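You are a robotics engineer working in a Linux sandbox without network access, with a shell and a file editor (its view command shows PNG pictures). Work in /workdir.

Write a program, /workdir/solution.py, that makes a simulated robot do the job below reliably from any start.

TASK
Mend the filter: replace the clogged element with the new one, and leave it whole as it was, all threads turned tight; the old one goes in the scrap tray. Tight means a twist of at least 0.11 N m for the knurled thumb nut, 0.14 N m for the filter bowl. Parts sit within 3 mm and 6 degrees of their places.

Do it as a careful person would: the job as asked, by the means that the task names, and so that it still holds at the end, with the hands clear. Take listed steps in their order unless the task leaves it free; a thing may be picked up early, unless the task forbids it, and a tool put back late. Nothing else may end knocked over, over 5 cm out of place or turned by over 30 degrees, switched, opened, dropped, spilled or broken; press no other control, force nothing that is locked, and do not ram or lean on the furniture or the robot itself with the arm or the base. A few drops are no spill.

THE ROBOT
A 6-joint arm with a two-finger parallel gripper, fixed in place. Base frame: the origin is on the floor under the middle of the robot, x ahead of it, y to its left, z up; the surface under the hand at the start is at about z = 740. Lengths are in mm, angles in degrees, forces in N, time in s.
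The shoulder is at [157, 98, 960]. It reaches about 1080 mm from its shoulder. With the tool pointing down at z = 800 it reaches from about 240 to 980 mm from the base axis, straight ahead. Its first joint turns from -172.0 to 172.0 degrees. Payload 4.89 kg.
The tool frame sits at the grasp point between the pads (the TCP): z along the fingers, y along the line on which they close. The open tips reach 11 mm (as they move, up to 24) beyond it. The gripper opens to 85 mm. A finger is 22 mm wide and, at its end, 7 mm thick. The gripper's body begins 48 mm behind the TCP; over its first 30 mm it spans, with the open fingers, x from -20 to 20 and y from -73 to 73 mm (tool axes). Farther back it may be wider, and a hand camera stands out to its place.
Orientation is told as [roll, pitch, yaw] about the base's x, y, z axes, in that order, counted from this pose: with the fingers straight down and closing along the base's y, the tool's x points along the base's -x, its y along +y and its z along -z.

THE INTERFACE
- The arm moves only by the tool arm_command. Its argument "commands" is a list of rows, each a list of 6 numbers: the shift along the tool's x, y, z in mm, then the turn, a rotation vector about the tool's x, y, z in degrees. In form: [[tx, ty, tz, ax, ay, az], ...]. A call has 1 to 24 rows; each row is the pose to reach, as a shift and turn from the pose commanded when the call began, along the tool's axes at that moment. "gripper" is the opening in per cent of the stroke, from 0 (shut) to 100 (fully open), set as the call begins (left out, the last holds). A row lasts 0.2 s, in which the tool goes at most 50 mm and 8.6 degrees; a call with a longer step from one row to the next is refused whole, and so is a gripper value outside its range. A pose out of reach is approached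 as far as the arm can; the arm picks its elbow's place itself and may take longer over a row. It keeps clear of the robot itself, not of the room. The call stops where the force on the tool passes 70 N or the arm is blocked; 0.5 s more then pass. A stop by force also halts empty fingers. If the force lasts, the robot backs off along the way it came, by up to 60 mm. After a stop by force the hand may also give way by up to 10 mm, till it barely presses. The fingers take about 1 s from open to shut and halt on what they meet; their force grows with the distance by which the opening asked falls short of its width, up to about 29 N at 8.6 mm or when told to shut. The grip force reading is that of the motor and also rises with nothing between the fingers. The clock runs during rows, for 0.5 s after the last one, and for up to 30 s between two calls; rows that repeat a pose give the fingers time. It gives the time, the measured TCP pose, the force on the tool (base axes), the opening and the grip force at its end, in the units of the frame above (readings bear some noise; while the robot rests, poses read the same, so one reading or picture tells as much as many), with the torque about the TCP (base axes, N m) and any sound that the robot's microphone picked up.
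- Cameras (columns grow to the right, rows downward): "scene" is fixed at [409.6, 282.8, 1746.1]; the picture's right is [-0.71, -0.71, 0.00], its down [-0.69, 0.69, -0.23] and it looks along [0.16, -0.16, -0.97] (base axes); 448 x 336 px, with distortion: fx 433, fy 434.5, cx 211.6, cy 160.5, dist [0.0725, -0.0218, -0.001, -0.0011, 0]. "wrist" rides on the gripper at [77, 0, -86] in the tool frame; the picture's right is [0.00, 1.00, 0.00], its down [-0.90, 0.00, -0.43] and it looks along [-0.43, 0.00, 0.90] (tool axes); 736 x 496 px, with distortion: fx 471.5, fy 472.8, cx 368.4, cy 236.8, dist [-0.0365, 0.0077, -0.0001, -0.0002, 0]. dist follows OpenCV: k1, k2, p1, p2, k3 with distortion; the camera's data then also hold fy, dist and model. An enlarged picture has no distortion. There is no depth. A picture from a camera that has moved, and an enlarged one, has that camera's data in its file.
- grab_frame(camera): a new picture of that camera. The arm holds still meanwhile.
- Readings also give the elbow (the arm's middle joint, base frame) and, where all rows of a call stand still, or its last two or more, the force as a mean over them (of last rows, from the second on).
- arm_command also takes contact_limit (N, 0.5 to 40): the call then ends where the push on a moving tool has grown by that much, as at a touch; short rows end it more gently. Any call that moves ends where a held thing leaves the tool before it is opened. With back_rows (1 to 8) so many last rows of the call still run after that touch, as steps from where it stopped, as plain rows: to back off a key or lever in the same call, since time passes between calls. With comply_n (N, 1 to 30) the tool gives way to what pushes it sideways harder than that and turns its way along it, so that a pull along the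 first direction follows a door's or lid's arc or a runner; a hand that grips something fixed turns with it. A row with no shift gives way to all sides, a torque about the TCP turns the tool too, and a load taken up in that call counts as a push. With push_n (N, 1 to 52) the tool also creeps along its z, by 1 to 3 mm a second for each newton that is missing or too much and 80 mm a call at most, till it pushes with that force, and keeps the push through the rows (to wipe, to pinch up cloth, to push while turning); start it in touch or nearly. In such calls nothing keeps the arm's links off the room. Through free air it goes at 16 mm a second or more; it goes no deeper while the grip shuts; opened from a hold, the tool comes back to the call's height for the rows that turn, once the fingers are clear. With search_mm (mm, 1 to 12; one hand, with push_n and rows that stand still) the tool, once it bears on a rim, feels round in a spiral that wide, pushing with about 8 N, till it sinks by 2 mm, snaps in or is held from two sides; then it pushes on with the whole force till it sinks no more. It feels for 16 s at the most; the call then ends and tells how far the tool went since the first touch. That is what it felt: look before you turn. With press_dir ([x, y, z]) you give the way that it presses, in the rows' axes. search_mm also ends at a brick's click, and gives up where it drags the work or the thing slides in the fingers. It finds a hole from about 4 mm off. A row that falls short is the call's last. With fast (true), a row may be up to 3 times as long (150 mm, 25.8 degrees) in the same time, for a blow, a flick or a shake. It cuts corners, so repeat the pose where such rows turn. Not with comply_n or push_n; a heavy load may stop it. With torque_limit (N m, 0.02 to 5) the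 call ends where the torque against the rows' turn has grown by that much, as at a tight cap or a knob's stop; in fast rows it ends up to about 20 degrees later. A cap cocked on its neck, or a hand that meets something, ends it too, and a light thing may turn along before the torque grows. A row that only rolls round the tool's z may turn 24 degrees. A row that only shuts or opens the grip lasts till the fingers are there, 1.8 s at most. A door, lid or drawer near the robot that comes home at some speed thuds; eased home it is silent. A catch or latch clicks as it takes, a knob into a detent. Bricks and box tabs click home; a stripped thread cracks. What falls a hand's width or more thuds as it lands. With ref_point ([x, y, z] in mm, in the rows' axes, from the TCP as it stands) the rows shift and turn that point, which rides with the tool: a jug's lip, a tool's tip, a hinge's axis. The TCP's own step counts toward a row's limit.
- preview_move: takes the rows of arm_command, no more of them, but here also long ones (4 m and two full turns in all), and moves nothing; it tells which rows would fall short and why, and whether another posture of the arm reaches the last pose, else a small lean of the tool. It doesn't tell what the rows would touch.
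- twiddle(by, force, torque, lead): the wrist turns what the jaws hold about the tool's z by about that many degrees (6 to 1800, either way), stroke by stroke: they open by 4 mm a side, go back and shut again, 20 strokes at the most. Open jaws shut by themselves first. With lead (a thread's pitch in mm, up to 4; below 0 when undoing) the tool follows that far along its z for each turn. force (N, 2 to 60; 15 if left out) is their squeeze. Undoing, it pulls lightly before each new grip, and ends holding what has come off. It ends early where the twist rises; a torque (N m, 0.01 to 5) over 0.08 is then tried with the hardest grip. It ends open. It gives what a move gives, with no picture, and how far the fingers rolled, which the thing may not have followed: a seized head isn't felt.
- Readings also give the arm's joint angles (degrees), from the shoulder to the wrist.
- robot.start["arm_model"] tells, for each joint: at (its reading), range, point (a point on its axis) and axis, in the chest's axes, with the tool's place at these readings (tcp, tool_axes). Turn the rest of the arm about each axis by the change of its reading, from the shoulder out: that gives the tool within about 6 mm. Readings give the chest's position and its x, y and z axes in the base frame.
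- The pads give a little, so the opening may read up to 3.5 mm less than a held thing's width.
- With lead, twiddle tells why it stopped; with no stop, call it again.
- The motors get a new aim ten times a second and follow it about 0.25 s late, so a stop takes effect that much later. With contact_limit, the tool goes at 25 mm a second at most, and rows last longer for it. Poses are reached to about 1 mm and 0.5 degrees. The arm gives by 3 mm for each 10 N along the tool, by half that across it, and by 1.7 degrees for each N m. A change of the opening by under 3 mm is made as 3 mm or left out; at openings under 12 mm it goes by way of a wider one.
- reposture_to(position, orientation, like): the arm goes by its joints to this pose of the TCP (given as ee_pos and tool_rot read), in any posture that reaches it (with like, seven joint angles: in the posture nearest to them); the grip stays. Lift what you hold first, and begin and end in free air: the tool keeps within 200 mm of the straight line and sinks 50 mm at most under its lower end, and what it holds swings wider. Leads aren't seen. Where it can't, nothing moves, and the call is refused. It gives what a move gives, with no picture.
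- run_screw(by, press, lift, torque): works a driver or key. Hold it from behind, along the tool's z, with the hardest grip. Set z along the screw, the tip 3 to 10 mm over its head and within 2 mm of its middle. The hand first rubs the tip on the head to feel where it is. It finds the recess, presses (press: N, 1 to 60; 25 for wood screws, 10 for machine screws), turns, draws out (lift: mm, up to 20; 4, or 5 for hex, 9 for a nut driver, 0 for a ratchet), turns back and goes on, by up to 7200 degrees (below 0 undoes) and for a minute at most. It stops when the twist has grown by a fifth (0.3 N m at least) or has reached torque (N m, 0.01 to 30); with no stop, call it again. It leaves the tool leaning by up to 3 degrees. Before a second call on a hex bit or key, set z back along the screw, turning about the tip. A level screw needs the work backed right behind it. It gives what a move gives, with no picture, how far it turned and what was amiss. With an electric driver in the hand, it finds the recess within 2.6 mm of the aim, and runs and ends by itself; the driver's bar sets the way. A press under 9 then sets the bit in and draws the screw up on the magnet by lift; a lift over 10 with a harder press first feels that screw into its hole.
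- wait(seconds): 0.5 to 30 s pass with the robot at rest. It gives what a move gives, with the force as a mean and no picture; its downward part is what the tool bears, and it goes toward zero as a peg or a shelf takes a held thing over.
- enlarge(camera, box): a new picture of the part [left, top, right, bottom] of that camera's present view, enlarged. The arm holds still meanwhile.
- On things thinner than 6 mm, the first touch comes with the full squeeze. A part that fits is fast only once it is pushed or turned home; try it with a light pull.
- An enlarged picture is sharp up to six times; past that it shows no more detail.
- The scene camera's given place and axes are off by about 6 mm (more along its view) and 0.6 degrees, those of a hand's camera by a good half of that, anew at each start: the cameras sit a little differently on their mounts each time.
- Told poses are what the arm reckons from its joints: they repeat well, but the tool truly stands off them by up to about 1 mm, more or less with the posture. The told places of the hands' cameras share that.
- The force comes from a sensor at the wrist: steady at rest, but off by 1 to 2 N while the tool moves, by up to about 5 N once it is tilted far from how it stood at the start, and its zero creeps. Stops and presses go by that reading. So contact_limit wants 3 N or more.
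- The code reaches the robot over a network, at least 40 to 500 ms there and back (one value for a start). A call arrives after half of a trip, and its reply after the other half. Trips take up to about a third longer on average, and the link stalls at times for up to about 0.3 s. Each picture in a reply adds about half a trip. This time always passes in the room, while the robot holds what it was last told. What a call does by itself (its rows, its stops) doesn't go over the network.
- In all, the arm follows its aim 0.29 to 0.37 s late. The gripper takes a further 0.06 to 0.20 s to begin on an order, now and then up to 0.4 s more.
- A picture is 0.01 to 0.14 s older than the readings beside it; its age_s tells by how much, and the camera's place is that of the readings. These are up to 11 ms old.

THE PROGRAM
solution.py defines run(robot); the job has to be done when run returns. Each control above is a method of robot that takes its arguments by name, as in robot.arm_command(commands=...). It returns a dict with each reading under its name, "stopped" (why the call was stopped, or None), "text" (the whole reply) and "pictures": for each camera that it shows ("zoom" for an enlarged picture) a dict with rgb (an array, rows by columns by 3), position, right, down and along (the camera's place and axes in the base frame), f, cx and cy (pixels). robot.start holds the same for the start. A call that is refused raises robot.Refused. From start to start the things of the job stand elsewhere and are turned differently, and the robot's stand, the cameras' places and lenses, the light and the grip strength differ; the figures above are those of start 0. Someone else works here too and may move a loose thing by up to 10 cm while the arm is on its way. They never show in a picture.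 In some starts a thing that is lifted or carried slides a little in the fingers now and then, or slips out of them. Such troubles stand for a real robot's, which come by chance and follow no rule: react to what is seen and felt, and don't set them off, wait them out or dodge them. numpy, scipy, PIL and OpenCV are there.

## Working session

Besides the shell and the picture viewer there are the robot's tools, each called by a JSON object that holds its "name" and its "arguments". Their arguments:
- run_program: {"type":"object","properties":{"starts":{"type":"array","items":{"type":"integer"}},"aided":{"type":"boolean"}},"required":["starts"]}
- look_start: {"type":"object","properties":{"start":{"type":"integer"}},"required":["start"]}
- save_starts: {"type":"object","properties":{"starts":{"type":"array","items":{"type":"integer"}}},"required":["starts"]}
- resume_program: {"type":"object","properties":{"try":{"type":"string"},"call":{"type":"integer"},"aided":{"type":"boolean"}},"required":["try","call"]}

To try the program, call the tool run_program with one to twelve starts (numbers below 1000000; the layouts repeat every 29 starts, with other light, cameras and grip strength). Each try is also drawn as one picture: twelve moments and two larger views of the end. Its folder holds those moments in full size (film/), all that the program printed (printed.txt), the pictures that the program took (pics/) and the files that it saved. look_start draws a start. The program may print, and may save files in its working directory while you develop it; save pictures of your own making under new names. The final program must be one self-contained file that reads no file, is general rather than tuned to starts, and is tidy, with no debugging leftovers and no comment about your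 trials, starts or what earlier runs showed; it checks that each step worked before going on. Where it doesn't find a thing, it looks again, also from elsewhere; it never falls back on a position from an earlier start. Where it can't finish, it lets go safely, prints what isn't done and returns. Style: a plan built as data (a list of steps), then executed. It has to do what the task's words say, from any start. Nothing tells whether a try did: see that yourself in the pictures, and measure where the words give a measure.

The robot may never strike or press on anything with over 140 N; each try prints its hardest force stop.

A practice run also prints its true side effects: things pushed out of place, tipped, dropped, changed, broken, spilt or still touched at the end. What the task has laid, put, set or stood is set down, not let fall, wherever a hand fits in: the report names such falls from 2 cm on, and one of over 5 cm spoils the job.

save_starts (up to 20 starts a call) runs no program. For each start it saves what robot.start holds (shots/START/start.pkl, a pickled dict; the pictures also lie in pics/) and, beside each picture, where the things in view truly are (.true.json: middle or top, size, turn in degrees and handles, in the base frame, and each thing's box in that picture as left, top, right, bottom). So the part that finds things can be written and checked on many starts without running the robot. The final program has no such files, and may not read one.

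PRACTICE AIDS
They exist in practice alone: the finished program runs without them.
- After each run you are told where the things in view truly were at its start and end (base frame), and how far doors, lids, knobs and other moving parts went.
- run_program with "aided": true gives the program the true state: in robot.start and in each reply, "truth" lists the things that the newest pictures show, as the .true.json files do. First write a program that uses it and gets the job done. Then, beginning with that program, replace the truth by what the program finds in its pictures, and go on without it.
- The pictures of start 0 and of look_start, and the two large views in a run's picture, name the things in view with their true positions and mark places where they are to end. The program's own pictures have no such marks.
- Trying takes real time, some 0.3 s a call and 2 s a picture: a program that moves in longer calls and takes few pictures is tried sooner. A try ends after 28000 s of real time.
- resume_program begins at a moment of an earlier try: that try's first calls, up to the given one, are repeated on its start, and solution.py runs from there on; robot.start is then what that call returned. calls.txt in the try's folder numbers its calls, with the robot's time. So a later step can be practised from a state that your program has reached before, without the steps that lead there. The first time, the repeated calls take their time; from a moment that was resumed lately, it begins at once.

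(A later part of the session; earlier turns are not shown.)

```bash
cd /workdir; cat dev/p2_shapes.py dev/p3_vision.py
```

```text
# ---------------------------------------------------------------- the things

def circle(radius, z, centre=(0.0, 0.0)):
    angle = np.linspace(0, 2 * np.pi, int(20 + 1.6 * radius), endpoint=False)
    cos, sin = np.cos(angle), np.sin(angle)
    return (np.stack([centre[0] + radius * cos, centre[1] + radius * sin, 0 * angle + z], 1),
            np.stack([-sin, cos, 0 * angle], 1))


def line(a, b, spacing):
    a, b = np.array(a, float), np.array(b, float)
    count = max(3, int(np.linalg.norm(b - a) / spacing))
    return a + np.outer((np.arange(count) + 0.5) / count, b - a), np.tile(unit(b - a), (count, 1))


@dataclass
class Tube:
    """A cylinder on the z axis; each end may have a round hole, the upper rim a bevel."""
    radius: float
    low: float
    high: float
    holes: tuple = (0.0, 0.0)
    bevel: float = 0.0
    clear: bool = False

    def edges(self, eye):
        shoulder = self.high - self.bevel
        curves = [circle(self.radius, self.low), circle(self.radius, shoulder)]
        if self.bevel:
            curves.append(circle(self.radius - self.bevel, self.high))
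        away = np.hypot(eye[0], eye[1])
        for hole, z, side in zip(self.holes, (self.low, self.high), (-1, 1)):
            if hole and side * (eye[2] - z) > 0.15 * away:
                curves.append(circle(hole, z))
        if away > 1.2 * self.radius:
            for side in (-1, 1):
                angle = np.arctan2(eye[1], eye[0]) + side * np.arccos(self.radius / away)
                x, y = self.radius * np.cos(angle), self.radius * np.sin(angle)
                curves.append(line((x, y, self.low), (x, y, shoulder), 3.0))
        return curves

    def distance(self, points):
        """Roughly how far points lie outside; below zero inside."""
        beside, above = np.hypot(points[..., 0], points[..., 1]) - self.radius, points[..., 2] - self.high
        return np.maximum.reduce([beside, above, self.low - points[..., 2], (beside + above + self.bevel) / 2])


@dataclass
class Block:
    """A box about the z axis, with rounded corners and round marks (x, y, radius) on top; or just its walls."""
    length: float
    width: float
    low: float
    high: float
    corner: float = 3.0
    marks: tuple = ()
    wall: float = np.inf
    clear: bool = False

    def edges(self, eye):
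        x, y, c = self.length / 2, self.width / 2, self.corner
        curves = [circle(radius, self.high, centre) for *centre, radius in self.marks]
        for z, side in itertools.product((self.low, self.high), (-1, 1)):
            curves += [line((c - x, side * y, z), (x - c, side * y, z), 3.0),
                       line((side * x, c - y, z), (side * x, y - c, z), 3.0)]
        return curves

    def beside(self, points):
        return (np.abs(points[..., :2]) - [self.length / 2, self.width / 2]).max(-1)

    def distance(self, points):
        beside, z = self.beside(points), points[..., 2]
        return np.maximum.reduce([beside, -beside - self.wall, self.low - z, z - self.high])


SIGHT_STEPS = np.array([1.0, 2.5, 5, 9, 14, 20, 28, 38, 50, 64, 80, 100, 125])


def visible_edges(shape, eye, screens=()):
    """Points and tangents of a shape's edges that can be seen from `eye`, all in its own frame."""
    curves = [curve for solid in shape for curve in solid.edges(eye)]
    points, tangents = (np.vstack(column) for column in zip(*curves))
    sight = points[:, None] + SIGHT_STEPS[:, None] * unit(eye - points)[:, None]
    seen = np.ones(len(points), bool)
    for solid in (*shape, *screens):
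        if not solid.clear:
            seen &= solid.distance(sight).min(1) > -0.1
    return points[seen], tangents[seen]


@dataclass(eq=False)
class Thing:
    """Something to be found. It is spotted by a patch of `colour`, `size` across, at `mark`.

    A colour is red and blue against green, and lightness, all as logarithms of their ratio
    to the table's; `tolerance` is how much each may differ.
    """
    name: str
    shape: tuple
    colour: tuple
    tolerance: tuple
    mark: tuple
    size: float

    def attitudes(self):
        """The ways in which it may rest, each with the height of its origin."""
        return [(turn("z", yaw), 0.0) for yaw in range(-180, 180, 6)]


@dataclass(eq=False)
class Part(Thing):
    """A round part of the filter, with its origin in the middle of its foot."""
    seat: float = 0.0           # height of its foot over the table when it is fitted
    hold: float = 0.0           # height of the TCP over its foot when it is held
    pocket: tuple = ()          # its place on the board
    two_ended: bool = True      # either end may be the foot
    lead: float = 0.0           # its thread's pitch
    catch: float = 0.0          # how far above the seat its thread or snap begins to bear
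    tight: float = 0.0          # the least twist that counts as tight, N m

    @property
    def radius(self):
        return max(solid.radius for solid in self.shape)

    @property
    def height(self):
        return max(solid.high for solid in self.shape)

    @property
    def wall(self):
        """The height up to which it has its full width."""
        return max(solid.high - solid.bevel for solid in self.shape if solid.radius == self.radius)

    @property
    def body(self):
        """Points on its rims, and across its ends."""
        return np.vstack([rims(self.shape) * [scale, scale, 1] for scale in (0, 0.5, 1)])

    @property
    def middle(self):
        return self.height / 2 * UP

    @property
    def gape(self):
        """The opening with which the fingers go round it."""
        return 2 * self.radius + 14

    def ends(self, pose):
        """A pose, and the one in which the other end is the foot."""
        return [pose, pose @ Pose(self.height * UP, turn("y", 180))]

    def attitudes(self):
        headings = range(-90, 90 if self.two_ended else 270, 15)
        return [(np.eye(3), 0.0)] + [(turn("yz", [90, yaw]), self.radius) for yaw in headings]


POCKETS = {"guard": (-70, 40, 29.5), "bowl": (0, 40, 26), "baffle": (-70, -40, 19.5), "nut": (-5, -40, 12.5),
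           "front": (65, -40, 15.5), "rear": (65, 40, 15.5)}
POCKET_DEPTH = 2.0
BLUE = dict(colour=(-0.72, 0.57, -0.7), tolerance=(0.25, 0.16, 0.5))
ROD = Tube(3, 46, 112)
PORTS = Block(106, 18, 19, 37)
ELEMENT = dict(shape=(Tube(14, 0, 37.8, (8.8, 8.8)),), mark=(0, 0, 19), size=28, seat=56, hold=38)

SCREWS = tuple((x, y, 5.2) for x in (-54.3, 54.3) for y in (-39.3, 39.3))
HEAD = Thing("filter head", (Block(127.5, 97.4, 11, 12, 3, SCREWS), Block(60.5, 60.5, 12, 46, 4)),
             mark=(48, 0, 28), size=9, **BLUE)
BOARD = Thing("service board", (Block(220, 160, 0, 14, 9, tuple(POCKETS.values())),),
              (-0.43, 0.12, -0.48), (0.08, 0.05, 0.3), (0, 0, 14), 170)
TRAY = Thing("scrap tray", (Block(110, 110, 0, 25, 7),), (0.55, -0.48, -0.25), (0.12, 0.18, 0.35), (0, 0, 12), 110)
GUARD = Part("bowl guard", (Tube(28, 0, 84.2, (25, 6.8), 3),), (-0.04, 0.05, -0.65), (0.05, 0.05, 0.3), (0, 0, 42), 56,
             seat=46, hold=64, pocket=POCKETS["guard"], two_ended=False, catch=1.5)
BOWL = Part("filter bowl", (Tube(4.4, 78.8, 92.7, bevel=0.9), Tube(24.8, 0, 7.4, clear=True),
                            Tube(24.8, 7.4, 62.6, clear=True), Tube(23.2, 76.7, 76.8, clear=True)),
            (-0.1, 0.08, -2.0), (0.25, 0.25, 0.5), (0, 0, 85), 10,
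            seat=46, hold=66, pocket=POCKETS["nut"], two_ended=False, lead=1.5, catch=3.9, tight=0.14)
NUT = Part("thumb nut", (Tube(10.7, 1.2, 13, (3.8, 3.8)),), (0.17, -0.48, -0.7), (0.08, 0.15, 0.7), (0, 0, 8), 22,
           seat=105, hold=27, pocket=POCKETS["rear"], lead=1.0, catch=6.2, tight=0.11)
BAFFLE = Part("baffle", (Tube(17.9, 1.4, 11, (3.4, 3.4)),), mark=(0, 0, 8), size=36,
              seat=94, hold=26, pocket=POCKETS["baffle"], **BLUE)
OLD = Part("clogged element", colour=(0.23, -0.26, -1.15), tolerance=(0.1, 0.1, 0.55), **ELEMENT)
NEW = Part("new element", colour=(0.025, -0.05, 0.2), tolerance=(0.03, 0.028, 0.3),
           pocket=POCKETS["front"], **ELEMENT)
BOWL_RING = circle(24.2, 3.7)                       # the black ring round the clear bowl's mouth
LEAFLET_WIDTH = 420.0
LEAFLET_SIDE = ((0, 0), (195, 0), (96, 266))        # the corners of its stand: how far back, how high
FLOORS = {BOARD: 14.0, TRAY: 4.0, HEAD: 12.0}
TRAY_WALLS = replace(TRAY.shape[0], wall=4.0)


def rims(shape):
    return np.vstack([points for solid in shape for points, _ in solid.edges(np.zeros(3))])


def stacked(parts):
    """The solids of parts that are fitted, in the head's frame."""
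    return tuple(replace(solid, low=solid.low + part.seat, high=solid.high + part.seat)
                 for part in parts for solid in part.shape)


# ---------------------------------------------------------------- seeing

MOUNT_SPREAD = np.array([3.0, 3.0, 3.0, 0.006, 0.006, 0.006])


def camera_pose(picture):
    return Pose(np.array(picture["position"], float),
                np.array([picture["right"], picture["down"], picture["along"]], float).T)


class View:
    """A picture with its camera; `mount` corrects how the camera sits (3 shifts, 3 turns)."""

    def __init__(self, picture, mount, hand, opening):
        self.told = camera_pose(picture)
        self.hand = hand
        self.set_mount(mount)
        self.focus = np.array([picture["f"], picture.get("fy", picture["f"])])
        self.centre = np.array([picture["cx"], picture["cy"]])
        self.lens = np.array(picture.get("dist", np.zeros(5)), float)
        self.rgb = cv2.GaussianBlur(picture["rgb"].astype(np.float32), (0, 0), 0.9)
        self.tone = np.sqrt(self.rgb + 8.0)
        dx, dy = (cv2.Sobel(self.tone, cv2.CV_32F, *order, scale=0.125) for order in ((1, 0), (0, 1)))
        self.tensor = np.dstack([(dx * dx).sum(2), (dx * dy).sum(2), (dy * dy).sum(2)])
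        self.noise = max(float(np.median(self.tensor[..., 0] + self.tensor[..., 2])), 1e-3)
        self.free = np.ones(self.rgb.shape[:2], np.uint8)
        for box in finger_boxes(opening):
            self.hide(hand(grid(*box)))

    def set_mount(self, mount):
        self.camera = Pose(self.told(mount[:3]), self.told.axes @ spin(mount[3:]))

    def hide(self, corners):
        hull = cv2.convexHull(self.pixels(corners).round().astype(np.int32))
        cv2.fillConvexPoly(self.free, hull, 0)
        cv2.polylines(self.free, [hull], True, 0, 9)

    def pixels(self, points):
        local = self.camera.local(points)
        flat = np.clip(local[..., :2] / np.maximum(local[..., 2:], 1.0), -1.5, 1.5)
        x, y = flat[..., 0], flat[..., 1]
        k1, k2, p1, p2, k3 = self.lens
        r = x * x + y * y
        scale = 1 + r * (k1 + r * (k2 + r * k3))
        bent = np.stack([x * scale + 2 * p1 * x * y + p2 * (r + 2 * x * x),
                         y * scale + p1 * (r + 2 * y * y) + 2 * p2 * x * y], -1)
        return bent * self.focus + self.centre

    def along_sight(self, point, z):
        """Where the line of sight through a point meets the height z."""
        ray = point - self.camera.origin
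        return self.camera.origin + ray * (z - self.camera.origin[2]) / ray[2]

    def scale_at(self, point):
        """Pixels per mm."""
        return self.focus[0] / max(self.camera.local(point)[2], 1.0)

    @staticmethod
    def sample(image, pixels):
        places = pixels.astype(np.float32).reshape(-1, pixels.shape[-2], 2)
        found = cv2.remap(image, places, None, cv2.INTER_LINEAR, borderMode=cv2.BORDER_CONSTANT)
        return found.reshape(pixels.shape[:-1] + image.shape[2:])

    def shows(self, points):
        pixels = self.pixels(points)
        inside = ((pixels > 3) & (pixels < np.array(self.free.shape[::-1]) - 4)).all(-1)
        return inside & (self.sample(self.free, pixels) > 0)

    def outline(self, shape, pose, screens=()):
        """Visible edge points, their pixels and normals there, and the share that is in the picture."""
        points, tangents = visible_edges(shape, pose.local(self.camera.origin), screens)
        points, tangents = pose(points), tangents @ pose.axes.T
        shown = self.shows(points)
        return points[shown], *self.curve(points[shown], tangents[shown]), float(shown.mean())

    def curve(self, points, tangents):
        """The pixels of points on a curve, and its normals there."""
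        pixels = self.pixels(points)
        return pixels, unit(self.pixels(points + 0.1 * tangents) - pixels)[:, ::-1] * [1, -1]

    def dark_line(self, points, tangents):
        """From 0 to 1: how much of a curve is darker than what lies on both sides of it."""
        pixels, normals = self.curve(points, tangents)
        across = self.scale_at(points.mean(0)) * np.array([-7, -1.5, 0, 1.5, 7])[:, None, None] * normals
        light = np.log(self.sample(self.rgb, pixels + across).mean(-1) + 6)
        darker = light[[0, -1]].min(0) - light[1:-1].min(0)
        shown = self.shows(points)
        return float((darker / 0.25).clip(0, 1) @ shown / max(shown.sum(), len(shown) / 2))

    def edge_support(self, pixels, normals, tensor):
        """From 0 to 1: how clearly an edge runs through each pixel across its normal."""
        xx, xy, yy = np.moveaxis(self.sample(tensor, pixels), -1, 0)
        nx, ny = normals.T
        across = nx * nx * xx + 2 * nx * ny * xy + ny * ny * yy
        return (across / (xx + yy + 4 * self.noise)).clip(0, 1) ** 2

    def nearest_edges(self, pixels, normals, reach):
        """Offset along each normal to the likeliest edge within reach, and its weight."""
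        steps = np.arange(-reach - 1.0, reach + 1.01, 0.5)
        tones = self.sample(self.tone, pixels[:, None] + steps[:, None] * normals[:, None])
        energy = ((tones[:, 2:] - tones[:, :-2]) ** 2).sum(2)
        steps = steps[1:-1]
        peaks = (energy[:, 1:-1] >= energy[:, :-2]) & (energy[:, 1:-1] > energy[:, 2:])
        merit = peaks * energy[:, 1:-1] ** 0.25 * np.exp(-0.7 * (steps[1:-1] / reach) ** 2)
        best = merit.argmax(1) + 1
        before, peak, after = (np.sqrt(energy[np.arange(len(best)), best + k]) for k in (-1, 0, 1))
        nudge = 0.25 * (before - after) / np.minimum(before - 2 * peak + after, -1e-9)
        weight = peaks.any(1) * peak ** 2 / (peak ** 2 + 8 * self.noise)
        return steps[best] + nudge.clip(-0.5, 0.5), weight

    def match(self, shape, pose, screens=()):
        """From 0 to 1: how well the shape's edges show in the picture."""
        _, pixels, normals, share = self.outline(shape, pose, screens)
        if share < 0.25:
            return 0.0
        return float(self.edge_support(pixels, normals, self.tensor).mean()) * min(1.0, share / 0.5)

    def likeness(self, thing, pixels, table_colour, slack=1):
        """From 0 to 1: how much these pixels have the thing's colour; `slack` allows more for the lighting."""
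        ratio = np.log((self.sample(self.rgb, pixels) + 6) / (table_colour + 6))
        colour = np.stack([ratio[..., 0] - ratio[..., 1], ratio[..., 2] - ratio[..., 1], ratio.mean(-1)], -1)
        unlike = (((colour - thing.colour) / thing.tolerance) ** 2 / [slack, slack, slack ** 2]).sum(-1)
        return np.exp(-unlike / 2).astype(np.float32) * self.sample(self.free, pixels)

    def plan(self, z, cells=200):
        """A level grid of points over what the picture shows, and its spacing."""
        middle = self.along_sight(self.camera([0, 0, 1]), z)
        spacing = 0.9 * np.linalg.norm(middle - self.camera.origin) / cells
        steps = spacing * np.arange(-cells, cells + 1)
        return middle + np.stack(np.broadcast_arrays(steps[:, None], steps, 0.0), -1), spacing

    def patches(self, thing, table_colour):
        """Places that have the colour of the thing's mark, the most distinct first."""
        plan, spacing = self.plan(TABLE + 20, 200 if thing.size < 50 else 70)
        likeness = self.likeness(thing, self.pixels(plan), table_colour)
        blur = thing.size / spacing / 3
        peaks = cv2.GaussianBlur(likeness, (0, 0), blur) - cv2.GaussianBlur(likeness, (0, 0), 3 * blur)
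        tops = (peaks >= cv2.dilate(peaks, np.ones((2 * int(2 * blur) + 1,) * 2))) & (peaks > 0.03)
        return plan[tops][np.argsort(-peaks[tops])]

    def scan(self, shape, poses, reach, step, screens=()):
        """Shift each pose over a grid (`reach` along its own axes); the three that suit the edges best."""
        shifts = grid(*(steps_within(most, step) for most in reach))
        blur = 0.3 * step * self.scale_at(poses[0].origin)
        tensor = cv2.GaussianBlur(self.tensor * self.free[..., None], (0, 0), blur)
        found = []
        for pose in poses:
            points, _, normals, share = self.outline(shape, pose, screens)
            if share > 0.2:
                some = slice(None, None, len(points) // 130 + 1)
                pixels = self.pixels(points[some] + (shifts @ pose.axes.T)[:, None])
                scores = self.edge_support(pixels, normals[some], tensor).mean(1)
                found.append((scores.max(), Pose(pose(shifts[scores.argmax()]), pose.axes)))
        return [pose for _, pose in sorted(found, key=lambda item: -item[0])[:3]]


def fit(shape, start, views, spread, reaches=(6, 4, 2.5, 2), screens=(), mount=None):
    """Move a shape till its edges lie on those of the pictures.

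    `spread` tells how far it may be from `start`: mm along and degrees about its own axes.
    If `mount` is given, the camera's mounting is fitted too, in place.
    """
    spread = np.r_[spread[:3], np.radians(spread[3:]), MOUNT_SPREAD * (mount is not None)]
    stiffness = np.diag(1 / np.maximum(spread, 1e-6) ** 2)
    pose, own = start, start.axes
    for reach in reaches:
        rows, gaps, weights = [], [], []
        for view in views:
            points, pixels, normals, _ = view.outline(shape, pose, screens)
            if len(points) < 8:
                continue
            gap, weight = view.nearest_edges(pixels, normals, reach)
            pull = np.stack([((view.pixels(points + 0.1 * axis) - pixels) * normals).sum(1) * 10
                             for axis in np.eye(3)], 1)
            camera = view.camera
            rows.append(np.hstack([pull @ own, np.cross(points - pose.origin, pull) @ own, -pull @ camera.axes,
                                   -np.cross(points - camera.origin, pull) @ camera.axes]))
            gaps.append(gap)
            weights.append(weight)
        if not rows:
            break
        rows, gaps, weights = np.vstack(rows), np.concatenate(gaps), np.concatenate(weights)
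        moved = np.r_[start.local(pose.origin), Rotation.from_matrix(own.T @ pose.axes).as_rotvec(),
                      np.zeros(6) if mount is None else mount]
        change = np.zeros(12)
        for tolerance in (reach, reach / 2, reach / 3, reach / 4):
            trusted = rows.T * (0.5 * weights / (1 + ((gaps - rows @ change) / tolerance) ** 2) ** 2)
            change = np.linalg.solve(trusted @ rows + stiffness, trusted @ gaps - stiffness @ moved)
        pose = Pose(pose.origin + own @ change[:3], spin(own @ change[3:6]) @ pose.axes)
        if mount is not None:
            mount += change[6:]
            for view in views:
                view.set_mount(mount)
    return pose
```

```bash
cd /workdir; cat dev/p4_bench.py
```

```text
# ---------------------------------------------------------------- the bench

STILL = 0.3         # the least score at which a thing counts as being where it was
SEEN = 0.42         # the least score at which it counts as found elsewhere
SURE = 0.6          # the score above which nothing better is sought
LEVEL = (6, 6, 0, 0, 0, 6)


def spread_for(thing, pose):
    """How freely a thing that rests like this may be fitted."""
    if not isinstance(thing, Part):
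        return LEVEL
    return (6, 6, 0.3, 0.3, 0.3, 0) if pose.tilt < 45 else (0.5, 6, 6, 12, 1, 0)


def refit(part, pose, views):
    """Measure a loose part in several pictures at once; if it lies, they also tell which end is which."""
    if pose.tilt < 45:
        return fit(part.shape, pose, views, (3, 3, 1, 1, 1, 0))
    fits = [fit(part.shape, end, views, (2, 3, 3, 8, 5, 0)) for end in part.ends(pose)[:2 - part.two_ended]]
    return max(fits, key=lambda end: sum(view.match(part.shape, end) for view in views))


def leaflet_faces(paper):
    """The planes that bound the leaflet's stand, from the points of the table that its paper hides."""
    edges = []
    for axes in (turn("z", yaw) for yaw in range(-40, 41)):
        depth = paper @ axes[:, 0]
        counts, bounds = np.histogram(depth, np.arange(depth.min() - 14, depth.max() + 16, 2))
        contrast = np.convolve(counts, [1] * 7 + [-2] * 7, "valid")
        edges.append((contrast.max(), bounds[contrast.argmax() + 7], axes))
    _, front, axes = max(edges, key=lambda edge: edge[0])
    sides = paper[np.abs(paper @ axes[:, 0] - front - 7) < 7] @ axes[:, 1]
    unseen = max(LEAFLET_WIDTH - np.ptp(sides), 0)
    corners = [(front - 4 + back, side, TABLE + up) for back, up in LEAFLET_SIDE
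               for side in (sides.min() - unseen, sides.max() + unseen)]
    return ConvexHull(corners @ axes.T).equations


def sight_line(point, eye):
    return point + np.outer(np.linspace(0, 1, 40), eye - point)


class Bench:
    """Where the things are, as far as the pictures have shown."""

    def __init__(self):
        self.places = {}
        self.fitted = [OLD, BAFFLE, NUT, BOWL, GUARD]
        self.table_colour = None
        self.leaflet = np.array([[0.0, 0.0, 0.0, np.inf]])

    def take_in(self, views):
        """Learn the table's colour, and where the leaflet stands: it is the one large white area."""
        self.table_colour = np.median(np.vstack([view.rgb[view.free > 0] for view in views]), 0)
        paper = []
        for view in views:
            plan, spacing = view.plan(TABLE)
            white = cv2.blur(view.likeness(NEW, view.pixels(plan), self.table_colour), (3, 3)) > 0.5
            _, labels, stats, _ = cv2.connectedComponentsWithStats(white.astype(np.uint8))
            paper.append(plan[white & (stats[labels, cv2.CC_STAT_AREA] * spacing ** 2 > 3500)])
        paper = np.vstack(paper)
        if len(paper):
            self.leaflet = leaflet_faces(paper)

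    def off_leaflet(self, points):
        return (points @ self.leaflet[:, :3].T + self.leaflet[:, 3]).max(-1)

    def seat_of(self, part):
        return self.places[HEAD] @ Pose(part.seat * UP)

    def ground(self, points, margin=0.0):
        """The height of the table under each point, or of what lies flat on it within the margin."""
        heights = np.full(len(points), TABLE)
        for thing in FLOORS.keys() & self.places.keys():
            heights[thing.shape[0].beside(self.places[thing].local(points)) < margin] = TABLE + FLOORS[thing]
        return heights

    def resting(self, point, part):
        """Where a part's foot would be if it stood over this point."""
        spot = self.places[BOARD].local(point)
        sunk = any(flat_distance(spot, pocket) < pocket[2] - part.radius + 1.0 for pocket in POCKETS.values())
        return at_height(point, self.ground(point[None])[0] - POCKET_DEPTH * sunk)

    def score(self, thing, pose, view):
        """From 0 to 1: how well edges and colour agree with the thing being there.

        Its colour should stand out from what is round it, or at least be its own colour in some shade.
        """
        if thing is HEAD:
            return view.match(thing.shape, pose, stacked(self.fitted))
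        edges = view.match(thing.shape, pose)
        if thing is BOWL and pose.tilt > 45:
            points, tangents = BOWL_RING
            return float(np.sqrt(edges * view.dark_line(pose(points), tangents @ pose.axes.T)))
        rim = cv2.convexHull(view.pixels(pose(rims(thing.shape[:1]))).astype(np.float32))[:, 0]
        middle = (rim.min(0) + rim.max(0)) / 2
        inside, outside, shaded = (
            view.likeness(thing, middle + scale * (rim - middle), self.table_colour, slack).mean()
            for scale, slack in ((0.8, 1), (1.5, 1), (0.8, 3)))
        return edges * float(max(min((inside - outside) / 0.25, 1), 0.8 * min(shaded / 0.35, 1)))

    def settle(self, thing, guesses, view, reach):
        """The best fit within reach of some guessed poses, and its score."""
        screens = stacked(self.fitted) if thing is HEAD else ()
        found = [(0.0, guesses[0])]
        for standing in (True, False):
            alike = [pose for pose in guesses if (pose.tilt < 45) == standing]
            if alike:
                box = (reach, reach, 0) if standing else (0, reach, reach)
                for start in view.scan(thing.shape, alike, box, reach / 5, screens):
                    pose = fit(thing.shape, start, [view], spread_for(thing, start), screens=screens)
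                    found.append((self.score(thing, pose, view), pose))
        return max(found, key=lambda item: item[0])

    def guesses_at(self, thing, patch, view):
        """The poses in which the thing would show its mark at this patch."""
        floors = {TABLE}
        if isinstance(thing, Part):
            floors = set(self.ground(patch + grid((-15, 0, 15), (-15, 0, 15), (0,))))
        return [Pose(view.along_sight(patch, floor + rest + (axes @ thing.mark)[2]) - axes @ thing.mark, axes)
                for floor in floors for axes, rest in thing.attitudes()]

    def search(self, thing, view):
        """Look for a thing all over a picture: the score and pose of what is most like it.

        A part is less likely where it would stick in something else.
        """
        patches = [patch for patch in view.patches(thing, self.table_colour)
                   if self.off_leaflet(sight_line(patch, view.camera.origin)).min() > 0
                   and spare_reach(Aim(patch).hand) > -150][:2 if thing.size > 100 else 7]
        found = [self.settle(thing, self.guesses_at(thing, patch, view), view, max(10.0, 0.22 * thing.size))
                 for patch in patches]
        if isinstance(thing, Part):
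            found = [(score * (1 if self.room(pose([thing.middle]), thing) > 0 else 0.7), pose)
                     for score, pose in found]
        return max(found, key=lambda item: item[0], default=(0.0, None))

    def sight(self, thing, view, least=STILL):
        """Update a thing's place from a picture: where it was last, else anywhere. True if it shows."""
        score, pose = self.settle(thing, [self.places[thing]], view, 5.0) if thing in self.places else (0.0, None)
        if score < SURE:
            other_score, other_pose = self.search(thing, view)
            if other_score > max(score + 0.08, SEEN):
                score, pose = other_score, other_pose
        if score >= least:
            self.places[thing] = pose
        return score >= least

    def loose_parts(self):
        return [thing for thing in self.places if isinstance(thing, Part)]

    def room(self, points, ignored):
        """How near points come to anything. Fingers work close to the ground, so height over it counts more."""
        gaps = [6.0 + 4.0 * (points[:, 2] - self.ground(points, 2.0)), self.off_leaflet(points)]
        upright = {HEAD: (HEAD.shape[1], ROD, PORTS, *stacked(self.fitted)), TRAY: (TRAY_WALLS,), BOARD: ()}
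        for thing, pose in self.places.items():
            if thing is not ignored:
                gaps += [solid.distance(pose.local(points)) for solid in upright.get(thing, thing.shape)]
        return float(np.min(gaps))

    def open_table(self):
        """Places on the table beyond the tray, in line with the filter and behind that."""
        head, tray = self.places[HEAD].origin, self.places[TRAY].origin
        away = np.sign(tray[1] - head[1])
        return [np.array([head[0] + back, tray[1] + away * along, TABLE])
                for back in (0, 90) for along in (150, 250, 350)]

    def spots(self, part):
        """Where a part might be stood, each with the thing by which that place is found.

        First come the board's pockets on whose rims it would not perch, beginning with its own.
        """
        pockets = sorted(POCKETS.values(), key=lambda pocket: (pocket != part.pocket, pocket[2]))
        pockets = [pocket for pocket in pockets if abs(pocket[2] - part.radius - 0.25) > 1.0]
        return ([(BOARD, self.resting(self.places[BOARD](at_height(pocket, 0)), part)) for pocket in pockets]
                + [(TRAY, spot) for spot in self.open_table()])
```

```bash
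cd /workdir; cat dev/p5_job.py dev/p6_plan.py
```

```text
# ---------------------------------------------------------------- the work

CRUISE = TABLE + 153            # the hand and its load pass over everything at this height
MOST_LEAN = 60.0                # how far the tool may lean to stand a part up
BERTH = 20.0                    # how wide a berth a carried part gives to other things
AMPLE = 10.0                    # room beyond this does not count in choosing a pose
YAWS = np.arange(-150.0, 151.0, 10.0)
LOOKOUTS = [Aim(np.array([x, y, z], float), yaw, 5) for x, y, z, yaw in (
    (620, 30, 1130, 0), (620, 400, 1130, 0), (720, 230, 1130, 0), (480, 230, 1130, 0), (600, 560, 1100, 40),
    (640, -200, 1130, -30), (700, 330, 1060, 90), (740, 60, 1060, -90))]


class Job:
    def __init__(self, robot):
        self.robot = robot
        self.arm = Arm(robot)
        self.bench = Bench()
        self.mount = np.zeros(6)
        self.hand_from_camera = camera_pose(robot.start["pictures"]["wrist"]).inverse @ self.arm.hand
        self.held = None        # the part in the fingers,
        self.grasp = None       # its pose in the tool frame,
        self.spun = 0.0         # and its heading less the tool's
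        self.doubted = False    # whether it has failed to go on as it is held
        self.balked = []        # the poses in which the fingers have failed to get hold of a loose part

    # -- getting about and looking

    def cruise(self):
        """The height of the TCP at which the hand can go anywhere."""
        return CRUISE + max(24.0, self.held.hold if self.held else 0.0)

    def go(self, aim, **options):
        if self.arm.move(aim, **options):
            raise Trouble("the arm was stopped on its way")

    def travel(self, aim, opening=None):
        """Go to a pose by way of the height at which nothing is in the way."""
        here = self.arm.aim
        if flat_distance(here.point, aim.point) > 15 or max(abs(here.yaw - aim.yaw), abs(here.pitch - aim.pitch)) > 8:
            height = max(self.cruise(), aim.point[2])
            if self.held and here.point[2] < height - 2:
                self.carry(aim.at(height))
            elif here.point[2] < height - 2:
                self.go(here.at(height))
            if aim.point[2] < height:
                self.go(aim.at(height), opening=opening)
        self.go(aim, rest=1, opening=opening)
        self.arm.tare()

    def carry(self, aim):
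        """Take the held part up to a high pose, keeping it as low on the way as what stands about allows."""
        load = np.vstack([hand_points(self.arm.opening), self.grasp(self.held.body)])
        way = [self.arm.aim]
        for stage in way[0].way_to(aim.at(way[0].point[2]), CARRYING_STEP):
            while (way[-1].point[2] < aim.point[2]
                   and self.bench.room(stage.at(way[-1].point[2]).within_reach().hand(load), None) < BERTH):
                way.append(way[-1].at(min(way[-1].point[2] + CARRYING_STEP, aim.point[2])))
            way.append(stage.at(way[-1].point[2]))
        if self.arm.follow(way[1:] + way[-1].way_to(aim, CARRYING_STEP)):
            raise Trouble("the arm was stopped on its way")

    def feel(self, aim, step=1.5, limit=3.0):
        """Move slowly to a pose. True if something was touched on the way."""
        return self.arm.move(aim, step=step, contact_limit=limit)

    def rise(self):
        """Go straight up to cruising height, slowly while the hand or its load may still touch something."""
        if self.arm.aim.point[2] < self.cruise() - 1:
            if self.held and self.feel(self.arm.aim.raised(20), 1.5, 13.0):
                self.let_go()
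                raise Trouble("the part in the hand is held fast")
            self.arm.move(self.arm.aim.at(max(self.cruise(), self.arm.aim.point[2])), step=10)

    def look(self):
        """A picture from the hand. What is held is measured in it, and then left out of it."""
        picture = self.robot.grab_frame(camera="wrist")["pictures"]["wrist"]
        view = View(picture, self.mount, camera_pose(picture) @ self.hand_from_camera, self.arm.opening)
        if self.held:
            self.measure_grasp(view)
            view.hide((view.hand @ self.grasp)(rims(self.held.shape)))
        return view

    def find(self, thing, last=None):
        """Look for a thing from above its last place, and then from all round the bench."""
        near = [Aim(at_height(last.origin, z), yaw) for z, yaw in ((950, 0), (1040, 70), (1040, -70))] if last else []
        best = (SEEN - 0.05, None)
        for aim in near + LOOKOUTS:
            self.travel(aim, None if self.held else STROKE)
            best = max(best, self.bench.search(thing, self.look()), key=lambda item: item[0])
            if best[0] > 0.52:
                break
        if best[1] is None:
            raise Trouble(f"the {thing.name} is nowhere to be seen")
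        self.bench.places[thing] = best[1]

    def line_up(self, thing, aim_for, opening=None):
        """Go to the pose that `aim_for` gives for a thing, till a look from there shows it unmoved."""
        for _ in range(5):
            aim = aim_for()
            self.travel(aim, opening)
            view = self.look()
            if not self.bench.sight(thing, view):
                self.find(thing, self.bench.places[thing])
                continue
            for part in self.bench.loose_parts():
                if part is not thing and view.shows(self.bench.places[part](rims(part.shape))).mean() > 0.6:
                    self.bench.sight(part, view, SURE)
            if flat_distance(aim_for().point, aim.point) < 8:
                return view
        raise Trouble(f"the {thing.name} cannot be kept in sight")

    def look_at_tray(self):
        self.line_up(TRAY, lambda: Aim(at_height(self.bench.places[TRAY].origin, self.cruise())))

    def openness(self, aim, part):
        """Up to 1: how free the camera's view of a loose part is from this pose."""
        eye = aim.within_reach().hand(self.hand_from_camera.inverse.origin)
        top = self.bench.places[part](part.middle) + 8 * UP
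        return min(self.bench.room(sight_line(top, eye), part) / part.radius, 1.0)

    def vantage(self, part):
        """A pose high over a loose part from which the least is in the way."""
        point = at_height(self.bench.places[part](part.middle), self.cruise())
        aims = [Aim(point, yaw) for yaw in (0, 60, -60, 120, -120)]
        aims = [aim for aim in aims if self.bench.room(aim.within_reach().hand(hand_points(STROKE)), part) > AMPLE]
        return max(aims, key=lambda aim: self.openness(aim, part), default=Aim(point).raised(60))

    def merit(self, aim, part, opening=None):
        """How good a pose is for taking or leaving a part: by its room, its reach and a straight wrist."""
        room = self.bench.room(aim.hand(hand_points(part.gape if opening is None else opening)), part)
        reach = min(spare_reach(aim.hand) + 4, spare_reach(aim.at(self.cruise()).hand) + 50)
        wrist = abs(self.arm.yaw_for_wrist(aim.point, 0) - aim.yaw)
        return min(room, reach, WRIST_END - wrist, AMPLE) - abs(aim.yaw) / 100

    # -- holding

    def close_on(self, part, pose, aim):
        """Shut the fingers on a part that is at `pose`."""
        self.arm.grip(0)
        if abs(self.arm.opening - 2 * part.radius) > 3.5:
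            self.arm.grip(part.gape)
            raise Trouble(f"the fingers did not close squarely on the {part.name}")
        self.note_held(part, pose, aim)

    def note_held(self, part, pose, aim):
        inside = aim.hand.inverse @ pose
        lean = np.degrees(np.arctan2(inside.axis[0], inside.axis[2]))
        self.held, self.grasp = part, Pose(inside.origin * [1, 0, 1], turn("y", lean))
        self.spun = heading(pose.axes[:, 1]) - 90.0 - aim.yaw
        self.doubted = False
        self.arm.held_width = self.arm.opening
        self.bench.places.pop(part, None)

    def held_pose(self):
        return self.arm.hand @ self.grasp @ Pose(0 * UP, turn("z", self.spun))

    def let_go(self):
        part, pose = self.held, self.held_pose()
        self.arm.grip(part.gape)
        self.held = None
        return pose

    def measure_grasp(self, view):
        """See how the held part sits in the fingers: it may have slid along its axis, or even swung."""
        shape, before = self.held.shape, view.hand @ self.grasp
        starts = view.scan(shape, [before @ Pose(-6 * UP)], (0, 0, 8), 0.5) or [before]
        slid = fit(shape, starts[0], [view], (0.1, 0.3, 3, 0, 0, 0), (3, 2, 2))
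        pinch = Pose(view.hand([0, 0, 12]), view.hand.axes)
        turned = [pinch @ Pose(0 * UP, turn("y", angle)) @ pinch.inverse @ before for angle in steps_within(40, 4)]
        fits = [fit(shape, start, [view], (3, 0.3, 3, 0.2, 5, 0), (4, 3, 2, 2))
                for start in [slid] + view.scan(shape, turned, (9, 0, 15), 1.0)]
        swung = max(fits, key=lambda pose: view.match(shape, pose))
        self.grasp = view.hand.inverse @ (swung if view.match(shape, swung) > view.match(shape, slid) + 0.12 else slid)

    @property
    def lean(self):
        """How far the tool has to lean for the held part to be upright."""
        return float(np.degrees(np.arctan2(self.grasp.axis[0], -self.grasp.axis[2])))

    def aim_to_stand(self, foot, yaw):
        if abs(self.lean) > MOST_LEAN:
            raise Trouble(f"the {self.held.name} has swung round in the fingers")
        return Aim(foot - tool_axes(yaw, self.lean) @ self.grasp.origin, yaw, self.lean)

    def grasps(self, part, pose):
        """The poses in which the fingers might take a loose part, each with the part's pose as it is meant.

        One that lies is best taken aslant from its top, so that it can be stood up; or else about its middle.
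        """
        if pose.tilt < 45:
            return [(Aim(pose.origin + part.hold * UP, yaw), pose) for yaw in YAWS]
        neck = max(part.height - 18, min(part.height, 15))
        ways = [(end, neck, pitch, about) for end in part.ends(pose)[:1 + part.two_ended]
                for pitch, about in ((-40, 180), (50, 0))]
        ways += [(pose, *way) for way in itertools.product(part.wall / 2 + np.array([0, -8, 8]),
                                                           (0, -20, 25), (0, 180))]
        options = []
        for end, along, pitch, about in ways:
            yaw = wrap(heading(end.axis) + about)
            depth = np.clip(part.radius - 8, 6, 20 if abs(pitch) > 30 else 12)
            aim = Aim(end(along * UP) - tool_axes(yaw, pitch)[:, 2] * (tip_reach(2 * part.radius) - depth), yaw, pitch)
            options += [(aim.raised(rise), end) for rise in (0, 3)]
        return options

    def hover(self, aim, part):
        """The pose above a grasp from which the hand has its last look."""
        top = self.bench.places[part](rims(part.shape))[:, 2].max()
        return aim.at(max(aim.point[2], top + 10) + 30)

    def best_grasp(self, part):
        def worth(option):
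            aim, pose = option
            uprighting = -aim.hand.axis @ pose.axis > np.cos(np.radians(MOST_LEAN))
            failures = sum(aim.unlikeness(other) < 25 for other in self.balked)
            return (min(self.merit(aim, part), AMPLE if uprighting else 2.0) - 8 * failures
                    + 2 * max(self.openness(self.hover(aim, part), part), 0))

        return max(self.grasps(part, self.bench.places[part]), key=worth)

    def drag(self, part):
        """Press the shut fingers on top of a hemmed-in part, and roll or slide it to where there is more room."""
        pose = self.bench.places[part]
        lying = pose.tilt > 45

        def promise(way):
            there = Pose(pose.origin + 25 * way, pose.axes)
            path = self.bench.room(np.vstack([there(part.body), there(part.body) - 12 * way]) + 3 * UP, part)
            return min(path, 5) + max(self.merit(aim, part) for aim, _ in self.grasps(part, there))

        way = max((turn("z", heading(pose.axis) + angle)[:, 0] for angle in range(90, 450, 180 if lying else 45)),
                  key=promise)
        top = pose(part.wall / 2 * UP) + part.radius * UP - 5 * way if lying else pose(part.height * UP)
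        aim = max((Aim(top + tip_reach(0) * UP, yaw) for yaw in YAWS), key=lambda aim: self.merit(aim, part, 0))
        self.travel(aim.raised(20), 0)
        if not self.feel(aim.raised(-8)):
            raise Trouble(f"the {part.name} is no longer where it was")
        self.go(replace(self.arm.aim, point=self.arm.aim.point + 24 * way), step=3, push_n=4.0)
        self.go(self.arm.aim.raised(15), step=5)
        self.balked = []

    def make_room(self, part):
        """Get a good look at a loose part, and drag one that is low or lies out of a tight place."""
        for _ in range(5):
            view = self.line_up(part, lambda: self.vantage(part), STROKE)
            tall = self.bench.places[part].tilt < 45 and part.height > 2 * part.radius
            if tall or (len(self.balked) < 2 and self.merit(self.best_grasp(part)[0], part) > -0.5):
                return view
            self.drag(part)
        raise Trouble(f"the {part.name} is hemmed in")

    def approach(self, part):
        """Bring the open hand over a loose part and measure that closely. Gives the grasp to be made."""
        places = self.bench.places
        views = [self.make_room(part)]
        for _ in range(3):
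            meant, pose = self.best_grasp(part)
            self.travel(self.hover(meant, part), part.gape + 10)
            if self.openness(self.arm.aim, part) < 0.5:
                return meant, pose
            views.append(self.look())
            seen = self.bench.sight(part, views[-1], STILL / 2)
            if not seen or flat_distance(pose(part.middle), places[part](part.middle)) > 10:
                break
            places[part] = refit(part, places[part], views)
            aim, pose = min(self.grasps(part, places[part]), key=lambda option: option[0].unlikeness(meant))
            if aim.unlikeness(meant) < 30:
                return aim, pose
        self.balked.append(meant)
        raise Trouble(f"the {part.name} is no longer where it was")

    def pick_up(self, part):
        """Take a loose part, whether it stands or lies."""
        aim, pose = self.approach(part)
        self.balked.append(aim)
        self.go(aim.at(self.arm.aim.point[2] - 8), opening=part.gape)
        if self.feel(aim, 3.0) and self.arm.hand.origin[2] > aim.point[2] + 4:
            raise Trouble(f"the hand met something on its way to the {part.name}")
        self.close_on(part, pose, replace(aim, point=self.arm.hand.origin))
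        self.balked = []
        self.go(self.arm.aim.raised(25), step=8)

    def lower_onto(self, aim, slack):
        """Lower the held part till it bears. True if it does so at `aim`, or at most `slack` higher."""
        highest = (aim.hand @ self.grasp).origin[2] + slack
        early = self.arm.aim.point[2] > aim.point[2] + 7 and self.feel(aim.raised(7), 2.5)
        if not (early or self.feel(aim.raised(-6), 1.0)):
< truncated lines 289-309 >
...    """Lay the held part on the open table with its top toward the robot, where it can be stood up."""
        part = self.held
        self.look_at_tray()
        spot = max(self.bench.open_table(), key=lambda spot: min(self.bench.room(spot[None] + 25 * UP, part), 90))

        def aim_for():
            pitch = self.lean - np.copysign(90, self.lean)
            yaw = np.clip(wrap(heading(-spot) - heading(tool_axes(0, pitch) @ self.grasp.axis)), -135, 135)
            return Aim(spot + part.radius * UP - tool_axes(yaw, pitch) @ self.grasp(part.middle), yaw, pitch)

        self.leave(aim_for)

    def best_spot(self, spots):
        """The first of the spots that has room for the held part and the hand, and the hand's heading there."""
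        part, options = self.held, []
        for landmark, foot in spots:
            merits = [self.merit(self.aim_to_stand(foot, yaw), part) for yaw in YAWS]
            apart = self.bench.room(foot + part.body + 10 * UP, part) - 6 - 0.2 * part.height
            options.append((min(max(merits), apart), landmark, foot, YAWS[np.argmax(merits)]))
            if options[-1][0] > 4:
                break
        return max(options, key=lambda option: option[0])[1:]

    def set_down(self, spots_for):
        """Stand the held part on the best of the spots that `spots_for` gives for it."""
        landmark, foot, yaw = self.best_spot(spots_for(self.held))
        offset = foot - self.bench.places[landmark].origin
        offset *= 70 / max(np.linalg.norm(offset), 70)
        self.line_up(landmark, lambda: Aim(at_height(self.bench.places[landmark].origin + offset, self.cruise()), yaw))
        _, foot, yaw = self.best_spot(spots_for(self.held))
        self.leave(lambda: self.aim_to_stand(foot, yaw))

    # -- the filter

    def over_filter(self, z, yaw=0.0):
        return Aim(at_height(self.bench.places[HEAD].origin, z), yaw)

    def tug(self):
        """Pull lightly on what is held. True if it is fast."""
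        low, slack = self.arm.aim, self.arm.force[2]
        self.arm.move(low.raised(2.5), step=1.3, rest=2)
        fast = self.arm.force[2] < slack - 3.0 or self.feel(low.raised(10), 1.0, 5.0)
        if fast:
            self.arm.move(low, step=1.3)
        return fast

    def wind_back(self, part, z, wrist):
        """Open round a threaded part, roll the wrist to this angle and centre the hand again."""
        self.arm.roll(self.arm.wrist - wrist, opening=2 * part.radius + 9)
        self.go(self.over_filter(z, self.arm.aim.yaw))

    def unscrew(self, part, z):
        """Turn a part off its thread, stroke by stroke; it ends held."""
        for _ in range(int(1.6 * part.catch / part.lead) + 3):
            self.wind_back(part, z, WRIST_END)
            self.arm.roll(self.arm.wrist + WRIST_END, part.lead, opening=0)
            if abs(self.arm.opening - 2 * part.radius) > 3.5:
                break
            z = min(z + part.lead * 2 * WRIST_END / 360, TABLE + part.seat + part.catch + part.hold)
            if not self.tug():
                return
        self.arm.grip(part.gape)
        raise Trouble(f"the {part.name} does not come off its thread")

    def take_off(self, part):
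        """Take the uppermost part off the filter."""
        self.line_up(HEAD, lambda: self.over_filter(self.cruise() + 8), part.gape)
        seat = self.bench.seat_of(part)
        aim = self.over_filter(seat.origin[2] + part.hold)
        self.go(aim.at(max(aim.point[2], seat.origin[2] + part.height + 20) + 10))
        if self.feel(aim, 4.0) and self.arm.hand.origin[2] > aim.point[2] + 4:
            raise Trouble(f"the hand met something on its way to the {part.name}")
        if part.lead:
            self.unscrew(part, aim.point[2])
            self.note_held(part, Pose(self.arm.hand.origin - part.hold * UP), self.arm.aim)
        else:
            self.close_on(part, seat, replace(aim, point=self.arm.hand.origin))
        self.bench.fitted.remove(part)
        self.rise()

    def offer(self, part, yaw_for):
        """Lower the held part onto the filter till it bears on its seat, thread or catch."""
        clear = TABLE + max(solid.high for solid in (ROD, *stacked(self.bench.fitted))) + 10

        def aim_at(z):
            return self.aim_to_stand(at_height(self.bench.places[HEAD].origin, z), yaw_for())

        self.line_up(HEAD, lambda: aim_at(clear + 8))
        if not self.sits_square():
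            raise Trouble(f"the {part.name} has slid in the fingers")
        self.go(aim_at(clear - 4))
        self.doubted = True
        aim = aim_at(TABLE + part.seat + part.catch)
        for attempt in range(6):
            if self.lower_onto(aim, 2.8):
                return
            if attempt % 2:
                self.arm.wriggle()
                aim = self.arm.aim.at(aim.point[2])
                self.bench.places[HEAD].origin[:2] = self.held_pose().origin[:2]
        raise Trouble(f"the {part.name} meets something above its place")

    def sits_square(self):
        """Whether the held part is near enough to how it should be held to be fitted so."""
        aside, _, deep = self.grasp.origin
        overlap = self.held.wall + tip_reach(2 * self.held.radius) - deep
        straight = abs(self.lean) < (2.5 if self.held.lead else 10)
        return straight and abs(aside) < 8 and deep > self.held.hold - 10 and overlap > 3

    def screw_on(self, part):
        """Turn a part that bears on its thread down to its seat and tighten it."""
        travel = 360 * part.catch / part.lead
        turned, snug = 0.0, False
        self.go(self.arm.aim.raised(-0.8))
        while not snug:
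            first, start = turned == 0, self.arm.wrist
            near = turned + 2 * WRIST_END > travel - 240
            snug = self.arm.roll(start - WRIST_END, part.lead, 8.0 if first or near else 15.0,
                                 self.grasp.origin * first, opening=0, torque_limit=0.08)
            turned += self.arm.wrist - start
            z = TABLE + part.seat + part.hold + max(part.catch - part.lead * turned / 360, 0.0)
            if first:
                if not self.tug():
                    raise Trouble(f"the {part.name} did not catch its thread")
                self.held = None
                self.bench.fitted.append(part)
                self.arm.held_width = None
            if turned > travel + 1100:
                raise Trouble(f"the {part.name} does not reach its seat")
            if not snug or self.arm.wrist > WRIST_END - 35:
                self.wind_back(part, z, 0 if snug else -WRIST_END)
        if turned < travel - 450:
            raise Trouble(f"the {part.name} binds on its thread")
        self.tighten(part)

    def tighten(self, part):
        self.arm.grip(0)
        twists = []
        while len(twists) < 14 and (not twists or twists[-1] < 1.5 * part.tight):
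            self.arm.roll(-2.5, part.lead)
            twists.append(abs(self.arm.twist))
        if np.median(twists[-3:]) < 1.15 * part.tight and twists[-1] < 1.5 * part.tight:
            raise Trouble(f"the {part.name} does not get tight")

    def push_home(self, part):
        """Press a part into its catch with the fingertips, which stand on its top."""
        top = self.over_filter(TABLE + part.seat + part.height + tip_reach(part.radius), self.arm.aim.yaw)
        self.go(top.raised(14), step=12)
        self.arm.grip(part.radius)
        self.feel(top.raised(-4), 1.0)
        before = self.arm.hand.origin[2]
        self.feel(top.raised(-14), 0.8, 29.0)
        home = "snap" in self.arm.reading["text"] or self.arm.hand.origin[2] < before - 0.8
        self.arm.move(self.arm.aim.raised(14), step=3)
        if not home:
            raise Trouble(f"the {part.name} does not snap into place")

    def shows_fitted(self, part, most):
        """Whether a look shows the part on the filter, at most this far above its seat."""
        view = self.line_up(HEAD, lambda: self.over_filter(self.cruise() + 8), STROKE)
        seat = self.bench.seat_of(part)
        starts = view.scan(part.shape, [seat @ Pose(most / 2 * UP)], (0, 0, most / 2 + 1), 1.0)
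        poses = [fit(part.shape, start, [view], (0.4, 0.4, 3, 0.3, 0.3, 0)) for start in starts]
        return any(self.bench.score(part, pose, view) > SEEN and pose.origin[2] < seat.origin[2] + most
                   for pose in poses)

    def fetch(self, part):
        """Get a part into the hand from wherever it is, held so that it can be stood upright."""
        if self.held is None and part in self.bench.fitted:
            self.take_off(part)
        elif self.held is None:
            self.pick_up(part)
        if abs(self.lean) > MOST_LEAN:
            self.lay_down()
            self.pick_up(part)

    def recover(self, trouble, part=None):
        """Get the hand into the clear after a trouble, and find out where the step's part now is."""
        if isinstance(trouble, Slipped) and self.held:
            where, part, self.held = self.held_pose().origin, self.held, None
            self.bench.places[part] = Pose(self.bench.resting(where, part))
            self.robot.wait(seconds=2.0)
        elif not self.held:
            self.arm.grip(min(self.arm.opening + 10, STROKE))
        self.rise()
        if part is None or self.held:
            return
        if part in self.bench.fitted:
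            self.bench.fitted.remove(part)
        last = self.bench.places.pop(part, None)
        by_filter = last is None or flat_distance(last.origin, self.bench.places[HEAD].origin) < 60
        if by_filter and self.shows_fitted(part, 14):
            self.bench.fitted.append(part)
        else:
            self.find(part, last or self.bench.places[HEAD])

    # -- the steps

    def survey(self):
        """Find the filter, the board, the tray and the new element."""
        views = []
        for aim in LOOKOUTS[:2]:
            self.travel(aim, STROKE)
            views.append(self.look())
        self.bench.take_in(views)
        for thing in (HEAD, BOARD, TRAY, NEW):
            score, pose = max((self.bench.search(thing, view) for view in views), key=lambda item: item[0])
            if score > 0.55:
                self.bench.places[thing] = pose
            else:
                self.find(thing)

    def measure_filter(self):
        """Look at the filter from all round, which also tells how the camera sits on the hand."""
        views = [self.line_up(HEAD, lambda: self.over_filter(TABLE + 290), STROKE)]
        shape = HEAD.shape + stacked([GUARD]) + stacked([BOWL])[:1]
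        for yaw in (-90, 90, 0):
            self.travel(self.over_filter(TABLE + 185, yaw))
            views.append(self.look())
            self.mount[:] = 0
            for view in views:
                view.set_mount(self.mount)
            pose = fit(shape, self.bench.places[HEAD], views, LEVEL, (16, 12, 8, 5, 3, 2, 2, 2), mount=self.mount)
            self.bench.places[HEAD] = pose
        if min(view.match(shape, pose) for view in views) < 0.55:
            self.mount[:] = 0
            raise Trouble("the views of the filter do not agree")

    def make_ready(self, part):
        """Stand the new part in its pocket if it lies, or stands where the others are to go."""
        if self.held is None:
            place = self.bench.places[part]
            others = [other for other in self.bench.fitted if other.pocket]
            spot = self.bench.places[BOARD].local(place.origin)
            if place.tilt < 45 and all(flat_distance(spot, other.pocket) > other.radius + 43 for other in others):
                return
        self.park(part)

    def park(self, part):
        self.fetch(part)
        self.set_down(self.bench.spots)
        if self.bench.places[part].tilt > 45:
            raise Trouble(f"the {part.name} fell over")

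    def scrap(self, part):
        places = self.bench.places
        self.fetch(part)
        self.set_down(lambda _: [(TRAY, places[TRAY](FLOORS[TRAY] * UP))])
        self.look_at_tray()
        if np.abs(places[TRAY].local(places[part](part.middle))[:2]).max() > 42:
            raise Trouble(f"the {part.name} is not in the tray")

    def put_on(self, part):
        """Fit a part on the filter and make it fast."""
        self.fetch(part)
        if self.doubted or not self.sits_square():
            self.park(part)
            self.fetch(part)
        head = self.bench.places[HEAD]
        if part.lead:
            self.offer(part, lambda: self.arm.yaw_for_wrist(head.origin, -WRIST_END))
        else:
            turned = wrap(heading(head.axes[:, 0]) - self.spun) * (part is GUARD)
            self.offer(part, lambda: turned if abs(turned) < 135 else wrap(turned + 180))
        if part.lead:
            self.screw_on(part)
            self.arm.grip(part.gape)
        else:
            self.let_go()
            self.bench.fitted.append(part)
            if part.catch:
                self.push_home(part)
        self.rise()
        if not self.shows_fitted(part, 2.5):
            raise Trouble(f"the {part.name} is not on its seat")

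    def withdraw(self):
        self.travel(LOOKOUTS[0], STROKE)

    def give_up(self):
        """Leave what is held standing on the bench, and take the hand away."""
        if self.held and abs(self.lean) > MOST_LEAN:
            self.lay_down()
        elif self.held:
            self.set_down(lambda _: [(TRAY, spot) for spot in self.bench.open_table()])
        self.withdraw()


# ---------------------------------------------------------------- the plan

PLAN = [
    ("look over the bench", Job.survey),
    ("measure the filter", Job.measure_filter),
    ("stand the new element ready", Job.make_ready, NEW),
    ("pull off the guard", Job.park, GUARD),
    ("unscrew the bowl", Job.park, BOWL),
    ("unscrew the thumb nut", Job.park, NUT),
    ("lift off the baffle", Job.park, BAFFLE),
    ("put the clogged element in the scrap tray", Job.scrap, OLD),
    ("fit the new element", Job.put_on, NEW),
    ("fit the baffle", Job.put_on, BAFFLE),
    ("screw the thumb nut tight", Job.put_on, NUT),
    ("screw the bowl tight", Job.put_on, BOWL),
    ("push the guard home", Job.put_on, GUARD),
    ("take the hand away", Job.withdraw),
]
ATTEMPTS = 7


def carry_out(job, name, action, *arguments):
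    """Try a step till it works. False if it never does."""
    trouble = None
    for _ in range(ATTEMPTS):
        try:
            if trouble:
                job.recover(trouble, *arguments)
            action(job, *arguments)
            return True
        except (Trouble, job.robot.Refused) as error:
            trouble = error
            print(f"{name}: {error}")
    return False


def run(robot):
    job = Job(robot)
    for index, step in enumerate(PLAN):
        if not carry_out(job, *step):
            carry_out(job, "let go safely", Job.give_up)
            print("Not done:", "; ".join(name for name, *_ in PLAN[index:]))
            return
    print("The filter is mended.")
```

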